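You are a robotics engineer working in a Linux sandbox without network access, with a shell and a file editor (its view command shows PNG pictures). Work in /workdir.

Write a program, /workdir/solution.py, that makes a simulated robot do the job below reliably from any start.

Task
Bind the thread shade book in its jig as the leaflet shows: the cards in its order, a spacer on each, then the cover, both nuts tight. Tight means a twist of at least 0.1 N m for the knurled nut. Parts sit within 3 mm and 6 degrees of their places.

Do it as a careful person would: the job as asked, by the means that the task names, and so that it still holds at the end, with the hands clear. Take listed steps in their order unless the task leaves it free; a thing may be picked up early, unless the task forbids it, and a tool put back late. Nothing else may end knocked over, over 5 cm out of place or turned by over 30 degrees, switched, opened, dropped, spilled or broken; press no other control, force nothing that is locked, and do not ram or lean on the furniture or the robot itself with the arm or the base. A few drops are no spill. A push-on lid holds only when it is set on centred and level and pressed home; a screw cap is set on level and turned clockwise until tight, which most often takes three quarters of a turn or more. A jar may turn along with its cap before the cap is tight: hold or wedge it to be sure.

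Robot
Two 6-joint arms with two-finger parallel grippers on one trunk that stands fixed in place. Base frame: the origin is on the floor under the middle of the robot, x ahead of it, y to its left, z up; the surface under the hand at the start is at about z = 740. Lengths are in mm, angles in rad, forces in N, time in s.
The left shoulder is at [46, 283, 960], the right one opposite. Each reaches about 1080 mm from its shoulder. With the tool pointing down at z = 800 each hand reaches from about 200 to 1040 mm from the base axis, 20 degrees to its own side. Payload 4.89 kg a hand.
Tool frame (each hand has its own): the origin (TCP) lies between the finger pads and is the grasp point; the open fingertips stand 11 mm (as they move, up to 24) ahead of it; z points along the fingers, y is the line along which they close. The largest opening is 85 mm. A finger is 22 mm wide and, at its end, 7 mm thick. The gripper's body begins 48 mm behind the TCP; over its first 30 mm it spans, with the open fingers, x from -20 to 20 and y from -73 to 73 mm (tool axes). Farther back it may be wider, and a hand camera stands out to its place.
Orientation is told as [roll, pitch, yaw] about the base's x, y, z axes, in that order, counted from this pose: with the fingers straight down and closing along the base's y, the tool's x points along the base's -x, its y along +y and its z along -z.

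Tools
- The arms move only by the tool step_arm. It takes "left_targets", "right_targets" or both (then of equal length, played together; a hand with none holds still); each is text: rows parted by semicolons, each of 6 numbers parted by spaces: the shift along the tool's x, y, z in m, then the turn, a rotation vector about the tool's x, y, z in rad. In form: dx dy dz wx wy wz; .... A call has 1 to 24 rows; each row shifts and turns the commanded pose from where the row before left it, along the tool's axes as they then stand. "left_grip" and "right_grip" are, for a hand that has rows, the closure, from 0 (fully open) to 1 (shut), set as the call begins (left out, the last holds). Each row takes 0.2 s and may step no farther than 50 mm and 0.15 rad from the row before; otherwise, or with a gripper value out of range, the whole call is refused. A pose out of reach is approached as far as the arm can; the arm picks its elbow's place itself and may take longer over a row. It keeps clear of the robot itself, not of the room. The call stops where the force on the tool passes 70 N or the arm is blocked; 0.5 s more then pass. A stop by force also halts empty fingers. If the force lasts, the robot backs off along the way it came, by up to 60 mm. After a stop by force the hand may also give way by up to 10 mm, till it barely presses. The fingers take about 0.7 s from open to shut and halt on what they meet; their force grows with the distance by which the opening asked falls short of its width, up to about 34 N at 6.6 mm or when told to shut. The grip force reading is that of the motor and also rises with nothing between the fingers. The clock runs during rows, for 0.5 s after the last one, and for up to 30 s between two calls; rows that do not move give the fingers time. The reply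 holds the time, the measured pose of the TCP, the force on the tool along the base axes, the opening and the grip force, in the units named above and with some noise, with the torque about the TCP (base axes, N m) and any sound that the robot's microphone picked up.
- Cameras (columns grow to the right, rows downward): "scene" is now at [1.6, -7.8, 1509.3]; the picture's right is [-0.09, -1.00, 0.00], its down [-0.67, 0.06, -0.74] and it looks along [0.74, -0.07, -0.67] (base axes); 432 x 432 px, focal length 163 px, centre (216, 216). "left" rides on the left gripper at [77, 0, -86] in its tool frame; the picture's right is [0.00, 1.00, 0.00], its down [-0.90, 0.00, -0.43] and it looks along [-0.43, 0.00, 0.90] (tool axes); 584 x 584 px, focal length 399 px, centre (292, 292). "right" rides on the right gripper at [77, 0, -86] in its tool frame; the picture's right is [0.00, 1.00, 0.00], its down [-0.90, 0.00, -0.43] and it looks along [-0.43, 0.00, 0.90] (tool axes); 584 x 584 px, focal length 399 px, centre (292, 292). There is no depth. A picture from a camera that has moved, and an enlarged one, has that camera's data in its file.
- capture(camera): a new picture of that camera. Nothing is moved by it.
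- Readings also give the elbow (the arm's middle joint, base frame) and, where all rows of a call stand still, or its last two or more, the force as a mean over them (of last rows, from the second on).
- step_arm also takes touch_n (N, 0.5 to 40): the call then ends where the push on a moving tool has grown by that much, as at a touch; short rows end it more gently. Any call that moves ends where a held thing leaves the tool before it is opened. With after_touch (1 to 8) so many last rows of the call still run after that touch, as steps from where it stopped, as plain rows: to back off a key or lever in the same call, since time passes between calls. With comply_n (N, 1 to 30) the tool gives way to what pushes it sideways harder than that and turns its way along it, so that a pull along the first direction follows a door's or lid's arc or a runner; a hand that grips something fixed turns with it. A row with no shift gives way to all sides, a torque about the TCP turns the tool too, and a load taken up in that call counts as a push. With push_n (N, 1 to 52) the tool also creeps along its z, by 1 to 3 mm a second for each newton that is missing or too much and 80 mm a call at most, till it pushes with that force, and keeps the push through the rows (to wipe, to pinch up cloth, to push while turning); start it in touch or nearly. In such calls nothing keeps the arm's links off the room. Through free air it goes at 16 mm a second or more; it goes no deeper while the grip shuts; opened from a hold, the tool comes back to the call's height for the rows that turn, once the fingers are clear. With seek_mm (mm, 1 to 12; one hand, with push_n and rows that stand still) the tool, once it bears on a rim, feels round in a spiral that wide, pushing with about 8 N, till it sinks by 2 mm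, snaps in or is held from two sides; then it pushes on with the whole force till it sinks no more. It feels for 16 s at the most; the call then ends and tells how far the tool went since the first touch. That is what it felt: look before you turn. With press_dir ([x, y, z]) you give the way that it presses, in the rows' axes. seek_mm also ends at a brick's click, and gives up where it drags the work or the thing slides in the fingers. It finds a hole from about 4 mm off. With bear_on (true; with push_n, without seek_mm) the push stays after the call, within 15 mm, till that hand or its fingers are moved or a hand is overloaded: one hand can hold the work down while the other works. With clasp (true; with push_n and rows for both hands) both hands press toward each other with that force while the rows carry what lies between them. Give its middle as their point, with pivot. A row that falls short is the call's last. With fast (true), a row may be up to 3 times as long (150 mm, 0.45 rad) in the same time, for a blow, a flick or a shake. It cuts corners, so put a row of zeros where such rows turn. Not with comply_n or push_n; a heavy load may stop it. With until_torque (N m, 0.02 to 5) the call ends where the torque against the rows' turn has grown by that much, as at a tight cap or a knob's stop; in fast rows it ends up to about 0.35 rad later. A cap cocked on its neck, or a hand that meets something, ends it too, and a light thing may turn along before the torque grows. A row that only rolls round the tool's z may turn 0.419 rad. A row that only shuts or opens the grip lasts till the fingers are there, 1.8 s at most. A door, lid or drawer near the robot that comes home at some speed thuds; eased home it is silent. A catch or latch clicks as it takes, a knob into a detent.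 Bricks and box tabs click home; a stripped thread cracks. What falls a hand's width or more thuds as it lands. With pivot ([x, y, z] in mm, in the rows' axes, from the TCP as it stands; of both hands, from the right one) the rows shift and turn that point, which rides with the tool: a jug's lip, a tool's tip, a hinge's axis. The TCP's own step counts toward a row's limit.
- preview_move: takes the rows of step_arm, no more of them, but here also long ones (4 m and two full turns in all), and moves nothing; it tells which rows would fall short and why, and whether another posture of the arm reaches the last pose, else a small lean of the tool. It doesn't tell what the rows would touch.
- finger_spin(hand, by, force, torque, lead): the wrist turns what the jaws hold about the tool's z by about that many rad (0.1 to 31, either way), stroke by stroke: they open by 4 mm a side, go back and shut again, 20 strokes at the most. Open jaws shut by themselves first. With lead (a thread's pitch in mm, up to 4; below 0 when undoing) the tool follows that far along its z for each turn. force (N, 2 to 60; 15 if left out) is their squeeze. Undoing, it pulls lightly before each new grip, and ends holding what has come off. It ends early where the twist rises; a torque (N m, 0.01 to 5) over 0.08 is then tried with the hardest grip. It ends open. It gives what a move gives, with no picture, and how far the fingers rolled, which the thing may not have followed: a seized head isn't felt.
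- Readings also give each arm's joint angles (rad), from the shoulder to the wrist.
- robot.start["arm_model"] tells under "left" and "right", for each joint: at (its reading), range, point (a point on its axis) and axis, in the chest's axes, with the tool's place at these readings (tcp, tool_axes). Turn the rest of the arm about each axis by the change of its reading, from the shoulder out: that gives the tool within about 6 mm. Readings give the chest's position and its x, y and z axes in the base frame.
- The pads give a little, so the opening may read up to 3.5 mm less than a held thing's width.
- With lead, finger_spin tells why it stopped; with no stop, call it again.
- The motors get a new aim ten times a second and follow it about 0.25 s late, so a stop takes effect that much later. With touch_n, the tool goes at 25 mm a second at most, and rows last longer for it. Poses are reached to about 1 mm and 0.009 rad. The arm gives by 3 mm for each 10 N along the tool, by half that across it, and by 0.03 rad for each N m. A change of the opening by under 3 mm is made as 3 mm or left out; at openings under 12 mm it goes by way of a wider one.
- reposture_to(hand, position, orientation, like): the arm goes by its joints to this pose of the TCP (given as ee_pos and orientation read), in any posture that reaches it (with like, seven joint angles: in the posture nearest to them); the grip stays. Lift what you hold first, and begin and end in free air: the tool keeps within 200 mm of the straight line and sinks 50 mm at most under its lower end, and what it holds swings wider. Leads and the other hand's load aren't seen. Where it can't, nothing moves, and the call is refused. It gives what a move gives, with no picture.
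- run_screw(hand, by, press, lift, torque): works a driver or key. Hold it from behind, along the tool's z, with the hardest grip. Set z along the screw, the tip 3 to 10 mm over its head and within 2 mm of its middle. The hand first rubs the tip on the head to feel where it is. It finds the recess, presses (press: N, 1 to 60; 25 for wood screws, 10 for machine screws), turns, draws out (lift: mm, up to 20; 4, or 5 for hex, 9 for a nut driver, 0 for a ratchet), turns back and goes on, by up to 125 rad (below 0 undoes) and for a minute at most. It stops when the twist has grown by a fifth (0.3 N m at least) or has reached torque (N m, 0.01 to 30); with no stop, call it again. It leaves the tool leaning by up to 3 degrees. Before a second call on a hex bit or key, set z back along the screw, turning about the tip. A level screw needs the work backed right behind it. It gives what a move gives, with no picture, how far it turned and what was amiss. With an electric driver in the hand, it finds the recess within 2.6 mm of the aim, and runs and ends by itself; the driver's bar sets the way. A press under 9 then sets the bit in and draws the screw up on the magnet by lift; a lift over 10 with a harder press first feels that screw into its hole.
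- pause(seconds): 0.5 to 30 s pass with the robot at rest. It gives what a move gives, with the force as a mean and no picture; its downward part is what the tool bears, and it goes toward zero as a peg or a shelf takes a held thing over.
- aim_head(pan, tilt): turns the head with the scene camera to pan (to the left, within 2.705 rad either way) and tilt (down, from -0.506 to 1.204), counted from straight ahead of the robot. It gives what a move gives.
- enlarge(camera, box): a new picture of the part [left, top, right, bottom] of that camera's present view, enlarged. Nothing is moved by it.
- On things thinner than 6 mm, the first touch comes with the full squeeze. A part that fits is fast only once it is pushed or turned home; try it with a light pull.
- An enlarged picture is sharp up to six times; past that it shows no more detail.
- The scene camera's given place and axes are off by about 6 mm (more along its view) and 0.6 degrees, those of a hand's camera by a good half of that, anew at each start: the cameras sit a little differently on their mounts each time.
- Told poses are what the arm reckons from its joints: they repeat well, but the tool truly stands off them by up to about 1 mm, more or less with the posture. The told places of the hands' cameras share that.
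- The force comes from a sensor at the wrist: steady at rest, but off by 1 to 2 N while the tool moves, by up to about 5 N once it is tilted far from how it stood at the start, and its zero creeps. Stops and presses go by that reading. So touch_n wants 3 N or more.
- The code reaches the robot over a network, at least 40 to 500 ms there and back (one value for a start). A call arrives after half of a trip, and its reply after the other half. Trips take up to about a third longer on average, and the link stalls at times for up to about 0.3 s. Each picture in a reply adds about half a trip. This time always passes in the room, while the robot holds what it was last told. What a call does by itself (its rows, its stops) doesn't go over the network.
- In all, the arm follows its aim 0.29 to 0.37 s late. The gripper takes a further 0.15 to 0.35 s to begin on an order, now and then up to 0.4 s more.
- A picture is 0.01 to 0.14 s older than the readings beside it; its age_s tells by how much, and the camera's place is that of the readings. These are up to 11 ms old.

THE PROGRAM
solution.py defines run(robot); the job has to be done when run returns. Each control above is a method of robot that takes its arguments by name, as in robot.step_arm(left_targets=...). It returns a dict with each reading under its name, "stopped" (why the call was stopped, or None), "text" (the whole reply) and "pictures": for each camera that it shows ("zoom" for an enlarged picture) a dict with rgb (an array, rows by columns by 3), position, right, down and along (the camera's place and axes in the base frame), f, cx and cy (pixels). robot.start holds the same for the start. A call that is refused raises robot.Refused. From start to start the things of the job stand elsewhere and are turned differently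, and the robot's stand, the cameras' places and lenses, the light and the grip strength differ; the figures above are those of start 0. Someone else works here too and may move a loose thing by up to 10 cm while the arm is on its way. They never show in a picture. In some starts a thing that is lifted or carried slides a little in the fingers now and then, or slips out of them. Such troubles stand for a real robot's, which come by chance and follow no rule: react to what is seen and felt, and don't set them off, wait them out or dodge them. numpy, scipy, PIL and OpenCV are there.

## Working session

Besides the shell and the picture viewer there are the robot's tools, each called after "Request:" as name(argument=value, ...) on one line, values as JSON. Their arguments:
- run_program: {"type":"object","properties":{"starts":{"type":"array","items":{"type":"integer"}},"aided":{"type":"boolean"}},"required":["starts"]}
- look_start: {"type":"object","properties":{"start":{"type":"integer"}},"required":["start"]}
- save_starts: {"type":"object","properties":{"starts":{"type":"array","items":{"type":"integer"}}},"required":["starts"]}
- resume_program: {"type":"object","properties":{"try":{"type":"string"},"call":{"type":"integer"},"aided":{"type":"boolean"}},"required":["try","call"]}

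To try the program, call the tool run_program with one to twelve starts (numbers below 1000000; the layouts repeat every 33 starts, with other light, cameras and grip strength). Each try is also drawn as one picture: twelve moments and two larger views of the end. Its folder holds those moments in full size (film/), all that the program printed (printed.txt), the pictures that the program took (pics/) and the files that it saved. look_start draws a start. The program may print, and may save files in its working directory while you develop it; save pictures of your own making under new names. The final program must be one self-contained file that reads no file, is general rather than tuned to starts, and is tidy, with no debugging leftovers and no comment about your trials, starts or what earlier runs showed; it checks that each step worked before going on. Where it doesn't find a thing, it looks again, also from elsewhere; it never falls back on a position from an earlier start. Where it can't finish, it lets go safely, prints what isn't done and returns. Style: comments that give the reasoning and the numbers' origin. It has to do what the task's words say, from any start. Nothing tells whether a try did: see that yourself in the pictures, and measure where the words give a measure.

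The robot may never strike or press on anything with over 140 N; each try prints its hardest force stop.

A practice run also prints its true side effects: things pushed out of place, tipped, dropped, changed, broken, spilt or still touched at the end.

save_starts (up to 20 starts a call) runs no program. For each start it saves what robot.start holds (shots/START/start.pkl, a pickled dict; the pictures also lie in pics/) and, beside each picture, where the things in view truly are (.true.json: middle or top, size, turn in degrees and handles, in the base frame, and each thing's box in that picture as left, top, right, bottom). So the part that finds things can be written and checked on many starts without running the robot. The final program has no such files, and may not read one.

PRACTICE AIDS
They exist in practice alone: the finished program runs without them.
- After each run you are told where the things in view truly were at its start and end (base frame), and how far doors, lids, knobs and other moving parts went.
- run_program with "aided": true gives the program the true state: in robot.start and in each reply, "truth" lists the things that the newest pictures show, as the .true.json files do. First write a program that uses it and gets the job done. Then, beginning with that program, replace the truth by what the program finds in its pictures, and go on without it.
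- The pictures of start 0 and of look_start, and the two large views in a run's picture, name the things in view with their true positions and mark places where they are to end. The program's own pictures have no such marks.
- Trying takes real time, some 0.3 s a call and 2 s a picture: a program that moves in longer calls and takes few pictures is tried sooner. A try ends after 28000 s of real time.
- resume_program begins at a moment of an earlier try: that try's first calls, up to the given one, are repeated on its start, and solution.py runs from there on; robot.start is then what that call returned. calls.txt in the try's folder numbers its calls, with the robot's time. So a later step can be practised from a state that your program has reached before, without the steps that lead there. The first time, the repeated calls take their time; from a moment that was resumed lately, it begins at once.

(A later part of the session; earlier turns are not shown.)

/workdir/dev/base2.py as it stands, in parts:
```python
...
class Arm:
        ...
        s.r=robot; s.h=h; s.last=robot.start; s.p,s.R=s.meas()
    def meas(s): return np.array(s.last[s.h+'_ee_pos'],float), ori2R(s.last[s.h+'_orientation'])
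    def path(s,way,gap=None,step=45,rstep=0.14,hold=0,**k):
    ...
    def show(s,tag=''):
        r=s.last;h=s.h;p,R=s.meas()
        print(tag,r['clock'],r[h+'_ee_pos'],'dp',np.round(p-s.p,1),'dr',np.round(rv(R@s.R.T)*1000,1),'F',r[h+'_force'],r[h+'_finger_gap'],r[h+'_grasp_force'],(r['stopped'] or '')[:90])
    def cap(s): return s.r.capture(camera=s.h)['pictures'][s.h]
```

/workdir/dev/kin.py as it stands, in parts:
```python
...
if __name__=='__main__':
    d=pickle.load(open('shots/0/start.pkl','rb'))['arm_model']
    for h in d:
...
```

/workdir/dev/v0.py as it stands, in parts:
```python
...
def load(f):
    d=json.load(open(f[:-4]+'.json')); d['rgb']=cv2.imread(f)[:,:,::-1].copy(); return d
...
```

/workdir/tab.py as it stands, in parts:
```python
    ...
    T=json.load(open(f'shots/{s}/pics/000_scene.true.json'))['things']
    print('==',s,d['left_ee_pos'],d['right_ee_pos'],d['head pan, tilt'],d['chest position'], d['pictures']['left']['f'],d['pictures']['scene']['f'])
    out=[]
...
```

View /tmp/m.png

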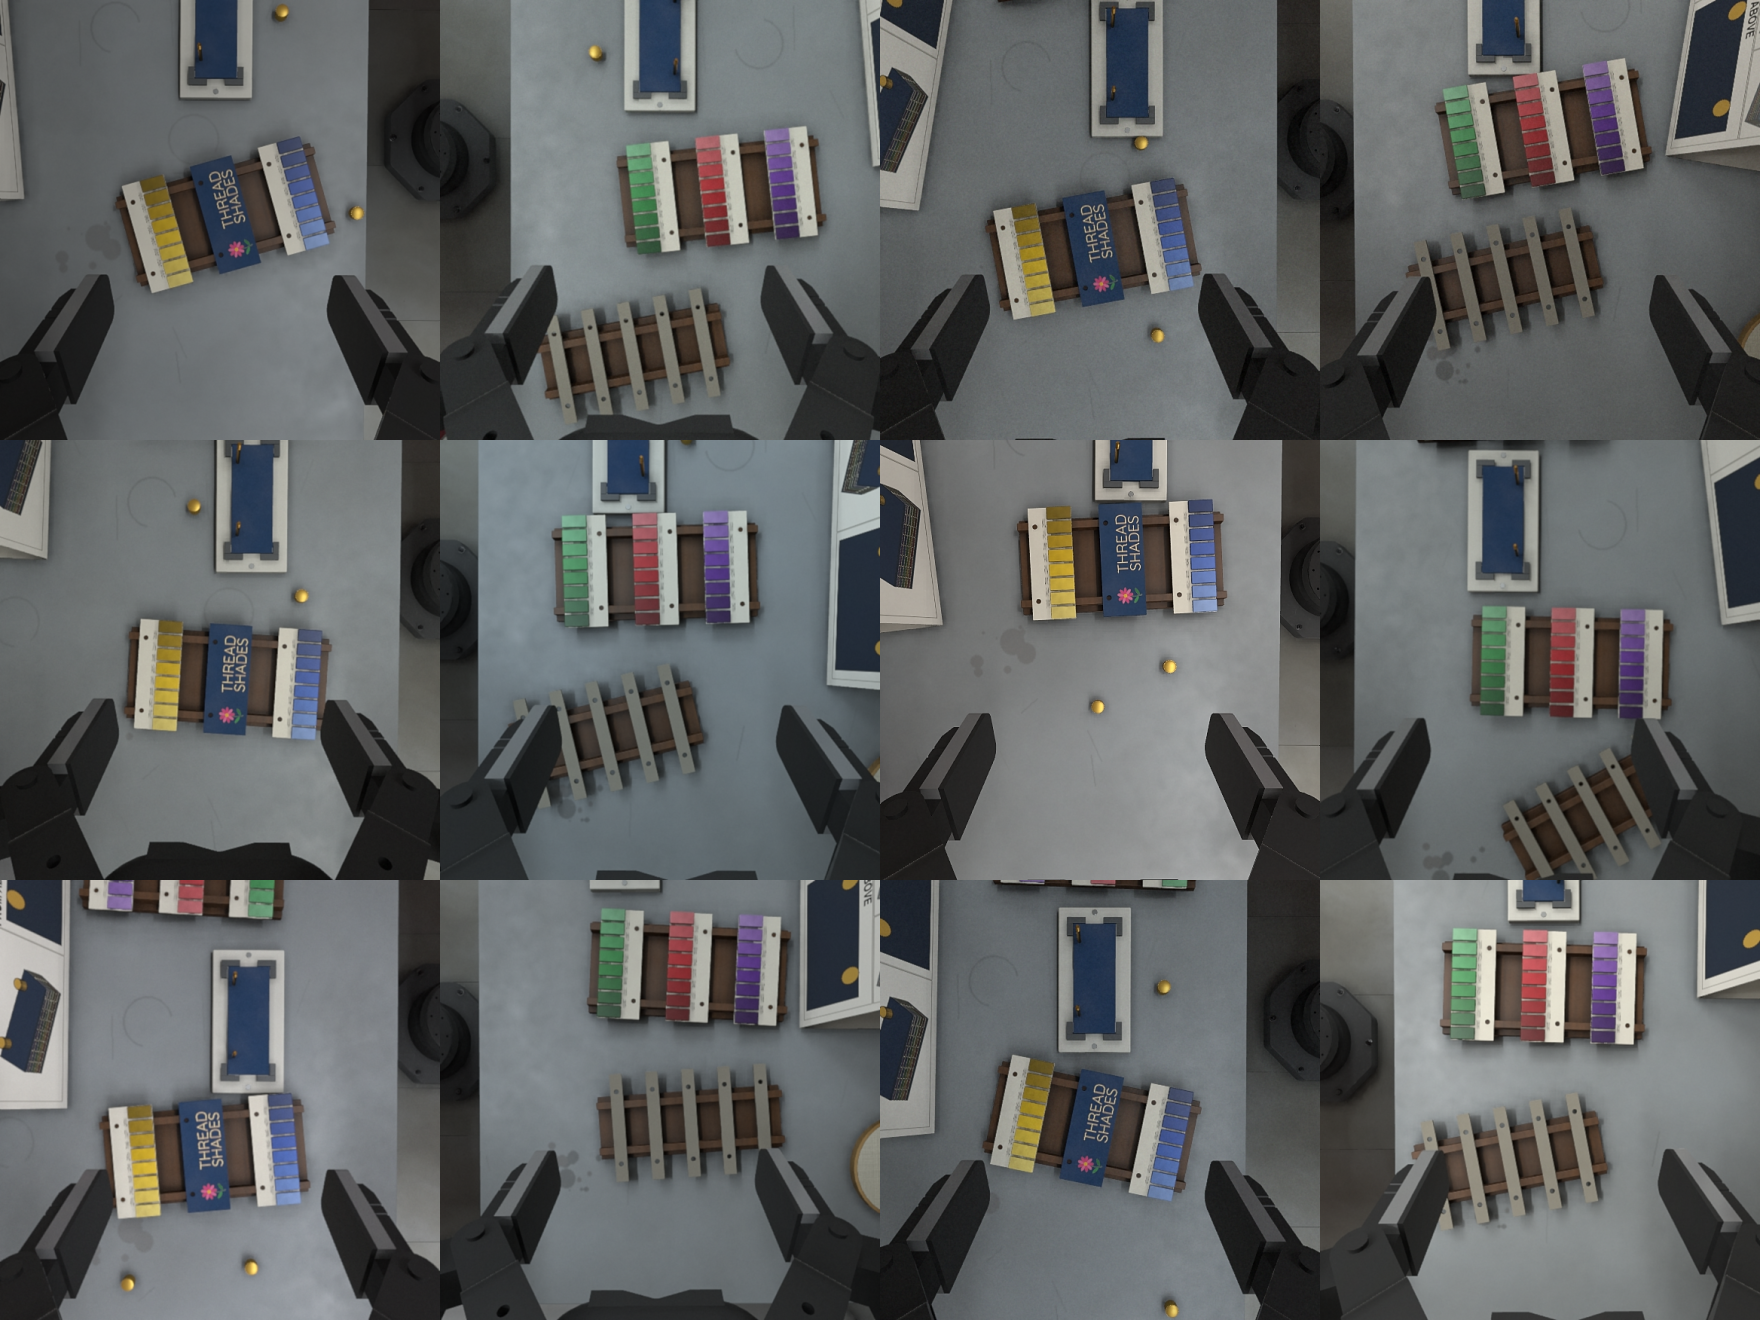

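```bash
cd /workdir; mkdir -p src; cat > src/1_core.py <<'E'
"""Binds the thread shade book in its jig.

Both hand cameras survey the table and are calibrated on the jig. Each card,
spacer and the cover is then gripped across its width, its two holes are
measured in the hand and lowered over the posts, and its seat is checked in a
picture. Last, the two nuts are set on the posts and spun tight.

Lengths are in mm, angles in rad, forces in N; poses are in the base frame
unless a comment says otherwise.
"""
from collections import namedtuple
from functools import cached_property
from itertools import permutations, product

import cv2
import numpy as np
from scipy.ndimage import gaussian_filter1d
from scipy.optimize import least_squares
from scipy.spatial.transform import Rotation

# ---- The work, as measured in calibrated pictures ---------------------------
# A flat part's frame lies in the middle of its underside: x points across it
# to the spine, y along it, z up.
TABLE = 740.0
RAILS = TABLE + 19          # the rests carry the parts on two rails this high
PLATE = TABLE + 9           # the jig's plate, on which the back board lies
BOARD_THICK = 3.0
POST_HEIGHT = 41.0          # from the plate to the posts' tips
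HALF_LENGTH = 75.0
HOLE_X, HOLE_Y, HOLE_RADIUS = 20.3, 50.0, 3.1
POST_RADIUS = 2.4
NUT_RADIUS, NUT_HEIGHT = 8.3, 13.0
THREADS_X = 3.6             # the threads cover a card from its fore edge to here
COLOURS = ("red", "yellow", "green", "blue", "purple")

Shape = namedtuple("Shape", "width thick hole_x")
CARD = Shape(58.0, 2.0, HOLE_X)
SHAPES = {"spacer": Shape(17.0, 3.0, 0.0), "cover": Shape(58.0, 3.0, HOLE_X),
          **dict.fromkeys(COLOURS, CARD)}

# ---- The robot, from its description and arm model --------------------------
FINGERS_DOWN = np.diag([-1.0, 1.0, -1.0])
OPEN = 85.3
PAD = 11.0                  # half a finger's width
FULL_SPAN = 817.0           # upper arm and forearm, stretched out
EASY_SPAN = FULL_SPAN - 11  # leaves the elbow bent by a third of a radian
UP = np.array([0.0, 0.0, 1.0])


class Unfinished(Exception):
    """A step that could not be done; the text says which."""


# ---- Geometry ---------------------------------------------------------------

def about(axis, angle):
    return Rotation.from_euler(axis, angle).as_matrix()


def turn_of(vector):
    return Rotation.from_rotvec(vector).as_matrix()


def vector_of(turn):
    return Rotation.from_matrix(turn).as_rotvec()


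def wrapped(angle):
    return (angle + np.pi) % (2 * np.pi) - np.pi


def norm(vectors):
    return np.linalg.norm(vectors, axis=-1)


def unit(vectors):
    return vectors / np.maximum(norm(vectors), 1e-9)[..., None]


class Pose:
    """A place p and axes R. pose @ other chains poses or carries points."""

    def __init__(self, p=(0, 0, 0), R=None):
        self.p = np.array(p, float)
        self.R = np.eye(3) if R is None else R

    def __matmul__(self, other):
        if isinstance(other, Pose):
            return Pose(self.p + self.R @ other.p, self.R @ other.R)
        return np.asarray(other, float) @ self.R.T + self.p

    def inv(self):
        return Pose(-self.R.T @ self.p, self.R.T)

    def shifted(self, shift):
        return Pose(self.p + shift, self.R)

    def raised(self, by):
        return self.shifted(by * UP)

    def at_height(self, z):
        return self.raised(z - self.p[2])

    def nudged(self, step):
        """Shifted by step[:3] and turned by step[3:], along its own axes."""
        return self @ Pose(step[:3], turn_of(step[3:]))

    @property
    def yaw(self):
        return np.arctan2(-self.R[0, 1], self.R[1, 1])

    @property
    def tilt(self):
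        return np.arccos(np.clip(self.R[2, 2], -1, 1))


def level(p, yaw=0.0):
    return Pose(p, about("z", yaw))


def tip_reach(gap):
    """How far the fingertips stand ahead of the TCP: they swing on 57 mm links,
    from 11 mm when open to 25 mm when nearly shut."""
    return np.sqrt(57.15 ** 2 - (gap / 2 - 5.6) ** 2) - 32.15


# ---- Arm --------------------------------------------------------------------

class Arm:
    """One arm with its gripper and camera.

    step_arm takes steps from the commanded pose, which the robot doesn't tell
    and follows only to about half a millimetre. A small Kalman filter keeps
    that pose (self.aim) from the readings, so errors don't pile up.
    """

    def __init__(self, robot, side):
        self.robot, self.side = robot, side
        self.sign = 1 if side == "left" else -1
        self.reply = robot.start
        self.aim = self.pose
        self.doubt = np.diag([1.0] * 3 + [0.005 ** 2] * 3)
        self.shoulder = (np.array(robot.start["chest position"])
                         + robot.start["arm_model"][side]["point"][0])
        self.mount = self.pose.inv() @ told_pose(robot.start["pictures"][side])
        self.correction = Pose()    # from the camera's told pose to its true one
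        self.white = None           # the table's colour in this camera

    def reading(self, name):
        return self.reply[f"{self.side}_{name}"]

    @property
    def pose(self):
        turn = Rotation.from_euler("xyz", self.reading("orientation")).as_matrix()
        return Pose(self.reading("ee_pos"), turn @ FINGERS_DOWN)

    @property
    def gap(self):
        return self.reading("finger_gap")

    def heading(self, point):
        """The direction of the plane in which the arm works to bring its wrist
        to a point; that plane passes the shoulder's axis 134 mm inside."""
        x, y = (point - self.shoulder)[:2]
        return np.arctan2(y, x) + self.sign * np.arcsin(min(1, 134 / np.hypot(x, y)))

    def twist(self, pose):
        """About the last joint's angle at a pose."""
        return wrapped(pose.yaw - self.heading(pose @ (0, 0, -242)))

    def span(self, pose):
        """What upper arm and forearm must span for a pose. The wrist's last
        two links measure 100 and 242 mm; the last joint ends at 3.05 rad."""
        if abs(self.twist(pose)) > 2.8:
            return np.inf
        wrist = pose @ (0, 0, -242)
        out, across, _ = about("z", self.heading(wrist)).T
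        link = unit(np.cross(pose.R[:, 2], across))
        rest = wrist - 100 * link * np.sign(link @ out) - self.shoulder
        return np.hypot(rest @ out, rest[2])

    def reaches(self, *poses, limit=EASY_SPAN):
        return all(self.span(pose) <= limit for pose in poses)

    def move(self, *poses, gap=None, step=45.0, settle=0, **options):
        """Goes through the poses in straight lines. Returns why the robot
        stopped early, or None."""
        for pose, rows in self._calls(poses, step, settle):
            text = ";".join(" ".join(f"{v:.7f}" for v in row) for row in rows)
            order = {f"{self.side}_targets": text, **options}
            if gap is not None:
                order[f"{self.side}_grip"] = float(np.clip(1 - gap / OPEN, 0, 1))
            self.take(self.robot.step_arm(**order), pose)
            if self.reply["stopped"]:
                return self.reply["stopped"]
        return None

    def _calls(self, poses, step, settle):
        """Cuts a way into calls of 24 rows at most, each with its end pose."""
        way = [self.aim]
        for goal in poses:
            start = way[-1]
            # The turn about the vertical goes the way that the last joint allows.
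            swing = wrapped(goal.yaw - start.yaw)
            swing += 2 * np.pi * round((self.twist(goal) - self.twist(start) - swing) / (2 * np.pi))
            lean = vector_of(start.R.T @ about("z", -swing) @ goal.R)
            count = max(norm(goal.p - start.p) / step, (abs(swing) + norm(lean)) / 0.145, 1)
            for t in np.linspace(0, 1, int(np.ceil(count)) + 1)[1:]:
                way.append(Pose(start.p + t * (goal.p - start.p),
                                about("z", t * swing) @ start.R @ turn_of(t * lean)))
        way += [way[-1]] * settle
        for first in range(1, len(way), 24):
            piece = [self.aim] + way[first:first + 24]
            steps = [a.inv() @ b for a, b in zip(piece, piece[1:])]
            yield piece[-1], [np.r_[s.p / 1000, vector_of(s.R)] for s in steps]

    def take(self, reply, goal=None):
        """Takes in a reply, and with it what it says of the commanded pose."""
        self.reply, pose = reply, self.pose
        goal = goal or self.aim
        # Rows run along the tool's axes, so an error in turn grows into one in place.
        carry = np.eye(6)
        carry[:3, 3:] = np.cross(np.eye(3), goal.p - self.aim.p).T
        doubt = carry @ self.doubt @ carry.T + np.diag([0.08 ** 2] * 3 + [0.0003 ** 2] * 3)
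        error = np.r_[pose.p - goal.p, vector_of(pose.R @ goal.R.T)]
        noise = np.diag([0.4 ** 2] * 3 + [0.003 ** 2] * 3)
        for block in (slice(0, 3), slice(3, 6)):
            e = error[block]
            unlikely = e @ np.linalg.solve((doubt + noise)[block, block], e) > 16
            if unlikely or (reply["stopped"] and block.start == 0):
                doubt[block, block] += 100 * np.outer(e, e) + noise[block, block]
        gain = doubt @ np.linalg.inv(doubt + noise)
        change = gain @ error
        self.aim = Pose(goal.p + change[:3], turn_of(change[3:]) @ goal.R)
        self.doubt = (np.eye(6) - gain) @ doubt

    def grip(self, gap):
        """Opens or shuts the fingers; a row at rest lasts till they are there."""
        return self.move(self.aim, gap=gap)

    def aimed_at(self, point, distance, axes):
        """The tool pose with these axes whose camera faces a point."""
        return Pose(point - axes @ (self.mount @ (0, 0, distance)), axes)

    def picture(self):
        shot = self.robot.capture(camera=self.side)["pictures"][self.side]
        picture = Picture(shot, self.white, self.correction, self.mount, self.gap)
        self.white = picture.white
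        return picture


E
cat > src/2_pic.py <<'E'
# ---- Pictures ---------------------------------------------------------------

def told_pose(shot):
    axes = np.array([shot["right"], shot["down"], shot["along"]]).T
    return Pose(shot["position"], Rotation.from_matrix(axes).as_matrix())


def gripper_boxes(gap):
    """Corners, in the tool frame, of boxes that enclose what the hand camera
    sees of its own gripper: the body, and a finger and its links on each side."""
    inner, tip = gap / 2, tip_reach(gap)
    boxes = [product((-30, 30), (-45, 45), (-75, -56)), product((-20, 20), (-20, 20), (-60, -46))]
    for side in (1, -1):
        boxes.append([*product((-PAD, PAD), (side * inner, side * (inner + 7)), [tip]),
                      *product((-PAD, PAD), (side * inner, side * (inner + 15)), [tip - 39])])
        boxes.append([*product((-15, 15), (side * (inner + 1), side * (inner + 27)), [tip - 33]),
                      *product((-20, 20), (side * (inner - 4), side * (inner + 27)), [tip - 50]),
                      *product((-20, 20), (side * min(inner - 4, 5), side * 73), [-70])])
        boxes.append([*product((-6, 6), (side * (inner + 20), side * (inner + 32)), [tip - 38]),
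                      *product((-6, 6), (side * 30, side * 75), [-60, -35])])
    return [np.array(list(box), float) for box in boxes]


def ramp(values, zero, one):
    return np.clip((values - zero) / (one - zero), 0, 1)


class Picture:
    """A camera's picture with its geometry and its colour classes."""

    def __init__(self, shot, white=None, correction=Pose(), mount=None, gap=None):
        self.rgb = shot["rgb"].astype(np.float32)
        self.f = shot["f"]
        self.centre = np.array([shot["cx"], shot["cy"]]) - 0.5
        self.told = told_pose(shot)
        self.camera = self.told @ correction
        self.tool = self.told @ mount.inv() if mount else None
        self.gap = gap
        self.white = self._table_colour() if white is None else white

    def project(self, points, camera=None):
        camera = camera or self.camera
        local = (points - camera.p) @ camera.R
        return local[..., :2] / np.maximum(local[..., 2:], 1) * self.f + self.centre

    def on_plane(self, pixels, z):
        """Where the rays of these pixels meet the height z."""
        flat = (np.asarray(pixels, float) - self.centre) / self.f
        rays = np.concatenate([flat, np.ones_like(flat[..., :1])], -1) @ self.camera.R.T
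        return self.camera.p + rays * (z - self.camera.p[2]) / np.minimum(rays[..., 2:], -1e-3)

    @staticmethod
    def sample(image, pixels):
        """The image's values at an array of pixels; zero outside it."""
        grid = np.clip(pixels, -9, 9999).astype(np.float32)
        values = cv2.remap(image, grid.reshape(-1, grid.shape[-2], 2), None, cv2.INTER_LINEAR)
        return values.reshape(pixels.shape[:-1] + image.shape[2:])

    @cached_property
    def free(self):
        """1 where the view is clear of the own gripper and the picture's rim."""
        hidden = np.ones(self.rgb.shape[:2], np.uint8)
        hidden[2:-2, 2:-2] = 0
        if self.tool:
            for box in gripper_boxes(self.gap):
                corners = np.clip(self.project(self.tool @ box), -5000, 5000)
                cv2.fillConvexPoly(hidden, cv2.convexHull(np.int32(np.round(corners))), 1)
        return 1 - cv2.dilate(hidden, np.ones((5, 5))).astype(np.float32)

    def sees(self, points):
        return self.sample(self.free, self.project(points)) > 0.9

    def _table_colour(self):
        """The grey table fills most of the work area, so the median there
        gives the camera's colour cast."""
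        grid = np.stack(np.meshgrid(np.arange(680, 1080, 5), np.arange(-700, 700, 5), [TABLE]), -1)[:, :, 0]
        colours = self.sample(self.rgb, self.project(grid))[self.sees(grid)] + 1
        cast = np.median(colours / colours.mean(1, keepdims=True), axis=0)
        return (cast * np.median(colours.mean(1))).astype(np.float32)

    @cached_property
    def hsv(self):
        """Hue (degrees), saturation and value, with the table as grey 1."""
        balanced = (cv2.GaussianBlur(self.rgb, (0, 0), 1.0) + 3) / (self.white + 3)
        return cv2.split(cv2.cvtColor(balanced, cv2.COLOR_RGB2HSV))

E
cat > dev/stats.py <<'E'
exec(open('src/1_core.py').read()+open('src/2_pic.py').read())
import pickle,sys
sys.path.insert(0,'dev'); from mont import mont
from collections import defaultdict
S=defaultdict(list)
for s in (1,5,6,7,11,25):
    log,T,st=pickle.load(open(f'runs/008_start{s}/log.pkl','rb'))
    class R: start=st
    A={h:Arm(R,h) for h in('left','right')}
    if s<6: print(A['left'].mount.p,vector_of(A['left'].mount.R),A['right'].mount.p,vector_of(A['right'].mount.R))
    for tag,h,shot,rd,tr,_ in log[:4]:
        a=A[h]; p=Picture(shot,a.white,Pose(),a.mount,85.3); a.white=p.white
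        H,Sa,V=p.hsv; hsv=np.dstack([H,Sa,V])
        def add(name,P):
            ok=p.sees(P)
            if ok.mean()<.9: return
            uv=np.round(p.project(P)).astype(int).clip(0,583); v=hsv[uv[:,1],uv[:,0]]
            if name.startswith('red'): v[:,0]=(v[:,0]+180)%360-180
            S[name].append(np.median(v,0))
        for n,l in T.items():
            for t in l:
                X=level(t['centre'],np.radians(t['yaw']+90))
                g=lambda xs,ys,z=0:X@np.array(list(product(xs,ys,[z])),float)
                k=n.split()[0]
                if 'shade card' in n:
                    add(k+' light',g([-18,-13,-8],np.arange(40,60,2),2)); add(k+' dark',g([-18,-13,-8],np.arange(-60,-40,2),2)); add('white',g([16,20],np.arange(-30,30,5)))
                elif 'cover' in n: add('cover',g([16,20],np.arange(-30,30,5)))
                elif 'back' in n: add('board',g([-10,0,10],np.arange(-30,30,5),-18)); add('plate',g([-40,40],np.arange(-30,30,5),-21))
                elif n=='spine spacer': add('spacer',g([-1,0,1],np.arange(-30,30,5)))
                elif 'nut' in n: add('nut',g([-2,0,2],[-2,0,2],6))
                elif 'card rest' in n: add('rest',g([-47,47],np.arange(-20,20,5)))
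        for x in(700,1050):
            for y in range(-600,601,200): add('table',np.array(list(product([x,x+5],np.arange(y,y+30,5),[740])),float))
np.set_printoptions(precision=2,suppress=True)
for k,v in S.items(): v=np.array(v); print(k,len(v),np.percentile(v,5,axis=0),np.median(v,0),np.percentile(v,95,axis=0))
E
python3 dev/stats.py
```

```text
[ 77.   -0.7 -86.8] [-0.35090687 -0.3492178   1.54084228] [ 76.8   0.  -86.2] [-0.35051029 -0.34855459  1.54228943]
[ 76.2  -0.6 -86.7] [-0.34765186 -0.3483037   1.54222484] [ 76.8   0.2 -86.3] [-0.34748886 -0.34879228  1.54116733]
yellow light 11 [45.63  0.53  1.45] [45.79  0.58  1.52] [45.94  0.59  1.72]
table 84 [31.51  0.    0.72] [191.46   0.01   1.02] [252.18   0.14   1.19]
yellow dark 7 [42.67  0.66  0.91] [42.79  0.69  1.04] [42.96  0.71  1.12]
white 45 [34.62  0.11  0.63] [35.59  0.12  1.57] [216.5    0.5    1.76]
green light 13 [84.12  0.04  0.68] [129.91   0.28   1.17] [232.48   0.48   1.31]
blue light 16 [170.38   0.25   0.63] [222.04   0.39   1.27] [222.9    0.49   1.55]
blue dark 12 [35.64  0.08  0.71] [222.89   0.33   0.98] [229.67   0.46   1.48]
cover 23 [22.3   0.33  0.29] [216.13   0.48   0.67] [216.95   0.51   0.82]
nut 16 [37.92  0.43  1.16] [41.28  0.6   1.88] [44.33  0.65  2.11]
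board 7 [216.15   0.49   0.64] [216.28   0.49   0.68] [216.45   0.5    0.76]
plate 7 [34.61  0.08  1.37] [35.21  0.09  1.46] [35.89  0.1   1.64]
rest 16 [21.83  0.34  0.6 ] [22.44  0.36  0.67] [23.1   0.41  0.75]
spacer 60 [21.75  0.14  0.61] [35.55  0.15  1.03] [46.27  0.46  1.13]
green dark 13 [82.79  0.12  0.72] [126.11   0.29   0.8 ] [243.67   0.46   1.05]
red light 6 [-2.28  0.43  1.25] [-1.81  0.47  1.4 ] [-1.63  0.5   1.47]
red dark 7 [-0.65  0.49  0.81] [-0.22  0.55  0.92] [0.12 0.59 0.98]
purple light 6 [273.95   0.31   1.09] [274.54   0.36   1.22] [275.53   0.37   1.28]
purple dark 7 [269.54   0.42   0.66] [270.13   0.47   0.74] [271.05   0.48   0.78]
```

```bash
cd /workdir; ls; ls src dev runs; cat src/1_core.py
```

```text
dev
pics
runs
shots
solution.py
src
start0
tab.py
dev:
ba0.py
ba1.py
base.py
base2.py
kin.py
layouts.pkl
mont.py
stats.py
v0.py

runs:
002_start1
004_start0
005_start1
005_start10
005_start11
005_start12
005_start2
005_start3
005_start4
005_start5
005_start6
005_start7
005_start8
005_start9
006_start0
007_start0
008_start1
008_start11
008_start25
008_start5
008_start6
008_start7

src:
1_core.py
2_pic.py
"""Binds the thread shade book in its jig.

Both hand cameras survey the table and are calibrated on the jig. Each card,
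spacer and the cover is then gripped across its width, its two holes are
measured in the hand and lowered over the posts, and its seat is checked in a
picture. Last, the two nuts are set on the posts and spun tight.

Lengths are in mm, angles in rad, forces in N; poses are in the base frame
unless a comment says otherwise.
"""
from collections import namedtuple
from functools import cached_property
from itertools import permutations, product

import cv2
import numpy as np
from scipy.ndimage import gaussian_filter1d
from scipy.optimize import least_squares
from scipy.spatial.transform import Rotation

# ---- The work, as measured in calibrated pictures ---------------------------
# A flat part's frame lies in the middle of its underside: x points across it
# to the spine, y along it, z up.
TABLE = 740.0
RAILS = TABLE + 19          # the rests carry the parts on two rails this high
PLATE = TABLE + 9           # the jig's plate, on which the back board lies
BOARD_THICK = 3.0
POST_HEIGHT = 41.0          # from the plate to the posts' tips
HALF_LENGTH = 75.0
HOLE_X, HOLE_Y, HOLE_RADIUS = 20.3, 50.0, 3.1
POST_RADIUS = 2.4
NUT_RADIUS, NUT_HEIGHT = 8.3, 13.0
THREADS_X = 3.6             # the threads cover a card from its fore edge to here
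COLOURS = ("red", "yellow", "green", "blue", "purple")

Shape = namedtuple("Shape", "width thick hole_x")
CARD = Shape(58.0, 2.0, HOLE_X)
SHAPES = {"spacer": Shape(17.0, 3.0, 0.0), "cover": Shape(58.0, 3.0, HOLE_X),
          **dict.fromkeys(COLOURS, CARD)}

# ---- The robot, from its description and arm model --------------------------
FINGERS_DOWN = np.diag([-1.0, 1.0, -1.0])
OPEN = 85.3
PAD = 11.0                  # half a finger's width
FULL_SPAN = 817.0           # upper arm and forearm, stretched out
EASY_SPAN = FULL_SPAN - 11  # leaves the elbow bent by a third of a radian
UP = np.array([0.0, 0.0, 1.0])


class Unfinished(Exception):
    """A step that could not be done; the text says which."""


# ---- Geometry ---------------------------------------------------------------

def about(axis, angle):
    return Rotation.from_euler(axis, angle).as_matrix()


def turn_of(vector):
    return Rotation.from_rotvec(vector).as_matrix()


def vector_of(turn):
    return Rotation.from_matrix(turn).as_rotvec()


def wrapped(angle):
    return (angle + np.pi) % (2 * np.pi) - np.pi


def norm(vectors):
    return np.linalg.norm(vectors, axis=-1)


def unit(vectors):
    return vectors / np.maximum(norm(vectors), 1e-9)[..., None]


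class Pose:
    """A place p and axes R. pose @ other chains poses or carries points."""

    def __init__(self, p=(0, 0, 0), R=None):
        self.p = np.array(p, float)
        self.R = np.eye(3) if R is None else R

    def __matmul__(self, other):
        if isinstance(other, Pose):
            return Pose(self.p + self.R @ other.p, self.R @ other.R)
        return np.asarray(other, float) @ self.R.T + self.p

    def inv(self):
        return Pose(-self.R.T @ self.p, self.R.T)

    def shifted(self, shift):
        return Pose(self.p + shift, self.R)

    def raised(self, by):
        return self.shifted(by * UP)

    def at_height(self, z):
        return self.raised(z - self.p[2])

    def nudged(self, step):
        """Shifted by step[:3] and turned by step[3:], along its own axes."""
        return self @ Pose(step[:3], turn_of(step[3:]))

    @property
    def yaw(self):
        return np.arctan2(-self.R[0, 1], self.R[1, 1])

    @property
    def tilt(self):
        return np.arccos(np.clip(self.R[2, 2], -1, 1))


def level(p, yaw=0.0):
    return Pose(p, about("z", yaw))


def tip_reach(gap):
    """How far the fingertips stand ahead of the TCP: they swing on 57 mm links,
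    from 11 mm when open to 25 mm when nearly shut."""
    return np.sqrt(57.15 ** 2 - (gap / 2 - 5.6) ** 2) - 32.15


# ---- Arm --------------------------------------------------------------------

class Arm:
    """One arm with its gripper and camera.

    step_arm takes steps from the commanded pose, which the robot doesn't tell
    and follows only to about half a millimetre. A small Kalman filter keeps
    that pose (self.aim) from the readings, so errors don't pile up.
    """

    def __init__(self, robot, side):
        self.robot, self.side = robot, side
        self.sign = 1 if side == "left" else -1
        self.reply = robot.start
        self.aim = self.pose
        self.doubt = np.diag([1.0] * 3 + [0.005 ** 2] * 3)
        self.shoulder = (np.array(robot.start["chest position"])
                         + robot.start["arm_model"][side]["point"][0])
        self.mount = self.pose.inv() @ told_pose(robot.start["pictures"][side])
        self.correction = Pose()    # from the camera's told pose to its true one
        self.white = None           # the table's colour in this camera

    def reading(self, name):
        return self.reply[f"{self.side}_{name}"]

    @property
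    def pose(self):
        turn = Rotation.from_euler("xyz", self.reading("orientation")).as_matrix()
        return Pose(self.reading("ee_pos"), turn @ FINGERS_DOWN)

    @property
    def gap(self):
        return self.reading("finger_gap")

    def heading(self, point):
        """The direction of the plane in which the arm works to bring its wrist
        to a point; that plane passes the shoulder's axis 134 mm inside."""
        x, y = (point - self.shoulder)[:2]
        return np.arctan2(y, x) + self.sign * np.arcsin(min(1, 134 / np.hypot(x, y)))

    def twist(self, pose):
        """About the last joint's angle at a pose."""
        return wrapped(pose.yaw - self.heading(pose @ (0, 0, -242)))

    def span(self, pose):
        """What upper arm and forearm must span for a pose. The wrist's last
        two links measure 100 and 242 mm; the last joint ends at 3.05 rad."""
        if abs(self.twist(pose)) > 2.8:
            return np.inf
        wrist = pose @ (0, 0, -242)
        out, across, _ = about("z", self.heading(wrist)).T
        link = unit(np.cross(pose.R[:, 2], across))
        rest = wrist - 100 * link * np.sign(link @ out) - self.shoulder
        return np.hypot(rest @ out, rest[2])

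    def reaches(self, *poses, limit=EASY_SPAN):
        return all(self.span(pose) <= limit for pose in poses)

    def move(self, *poses, gap=None, step=45.0, settle=0, **options):
        """Goes through the poses in straight lines. Returns why the robot
        stopped early, or None."""
        for pose, rows in self._calls(poses, step, settle):
            text = ";".join(" ".join(f"{v:.7f}" for v in row) for row in rows)
            order = {f"{self.side}_targets": text, **options}
            if gap is not None:
                order[f"{self.side}_grip"] = float(np.clip(1 - gap / OPEN, 0, 1))
            self.take(self.robot.step_arm(**order), pose)
            if self.reply["stopped"]:
                return self.reply["stopped"]
        return None

    def _calls(self, poses, step, settle):
        """Cuts a way into calls of 24 rows at most, each with its end pose."""
        way = [self.aim]
        for goal in poses:
            start = way[-1]
            # The turn about the vertical goes the way that the last joint allows.
            swing = wrapped(goal.yaw - start.yaw)
            swing += 2 * np.pi * round((self.twist(goal) - self.twist(start) - swing) / (2 * np.pi))
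            lean = vector_of(start.R.T @ about("z", -swing) @ goal.R)
            count = max(norm(goal.p - start.p) / step, (abs(swing) + norm(lean)) / 0.145, 1)
            for t in np.linspace(0, 1, int(np.ceil(count)) + 1)[1:]:
                way.append(Pose(start.p + t * (goal.p - start.p),
                                about("z", t * swing) @ start.R @ turn_of(t * lean)))
        way += [way[-1]] * settle
        for first in range(1, len(way), 24):
            piece = [self.aim] + way[first:first + 24]
            steps = [a.inv() @ b for a, b in zip(piece, piece[1:])]
            yield piece[-1], [np.r_[s.p / 1000, vector_of(s.R)] for s in steps]

    def take(self, reply, goal=None):
        """Takes in a reply, and with it what it says of the commanded pose."""
        self.reply, pose = reply, self.pose
        goal = goal or self.aim
        # Rows run along the tool's axes, so an error in turn grows into one in place.
        carry = np.eye(6)
        carry[:3, 3:] = np.cross(np.eye(3), goal.p - self.aim.p).T
        doubt = carry @ self.doubt @ carry.T + np.diag([0.08 ** 2] * 3 + [0.0003 ** 2] * 3)
        error = np.r_[pose.p - goal.p, vector_of(pose.R @ goal.R.T)]
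        noise = np.diag([0.4 ** 2] * 3 + [0.003 ** 2] * 3)
        for block in (slice(0, 3), slice(3, 6)):
            e = error[block]
            unlikely = e @ np.linalg.solve((doubt + noise)[block, block], e) > 16
            if unlikely or (reply["stopped"] and block.start == 0):
                doubt[block, block] += 100 * np.outer(e, e) + noise[block, block]
        gain = doubt @ np.linalg.inv(doubt + noise)
        change = gain @ error
        self.aim = Pose(goal.p + change[:3], turn_of(change[3:]) @ goal.R)
        self.doubt = (np.eye(6) - gain) @ doubt

    def grip(self, gap):
        """Opens or shuts the fingers; a row at rest lasts till they are there."""
        return self.move(self.aim, gap=gap)

    def aimed_at(self, point, distance, axes):
        """The tool pose with these axes whose camera faces a point."""
        return Pose(point - axes @ (self.mount @ (0, 0, distance)), axes)

    def picture(self):
        shot = self.robot.capture(camera=self.side)["pictures"][self.side]
        picture = Picture(shot, self.white, self.correction, self.mount, self.gap)
        self.white = picture.white
        return picture
```

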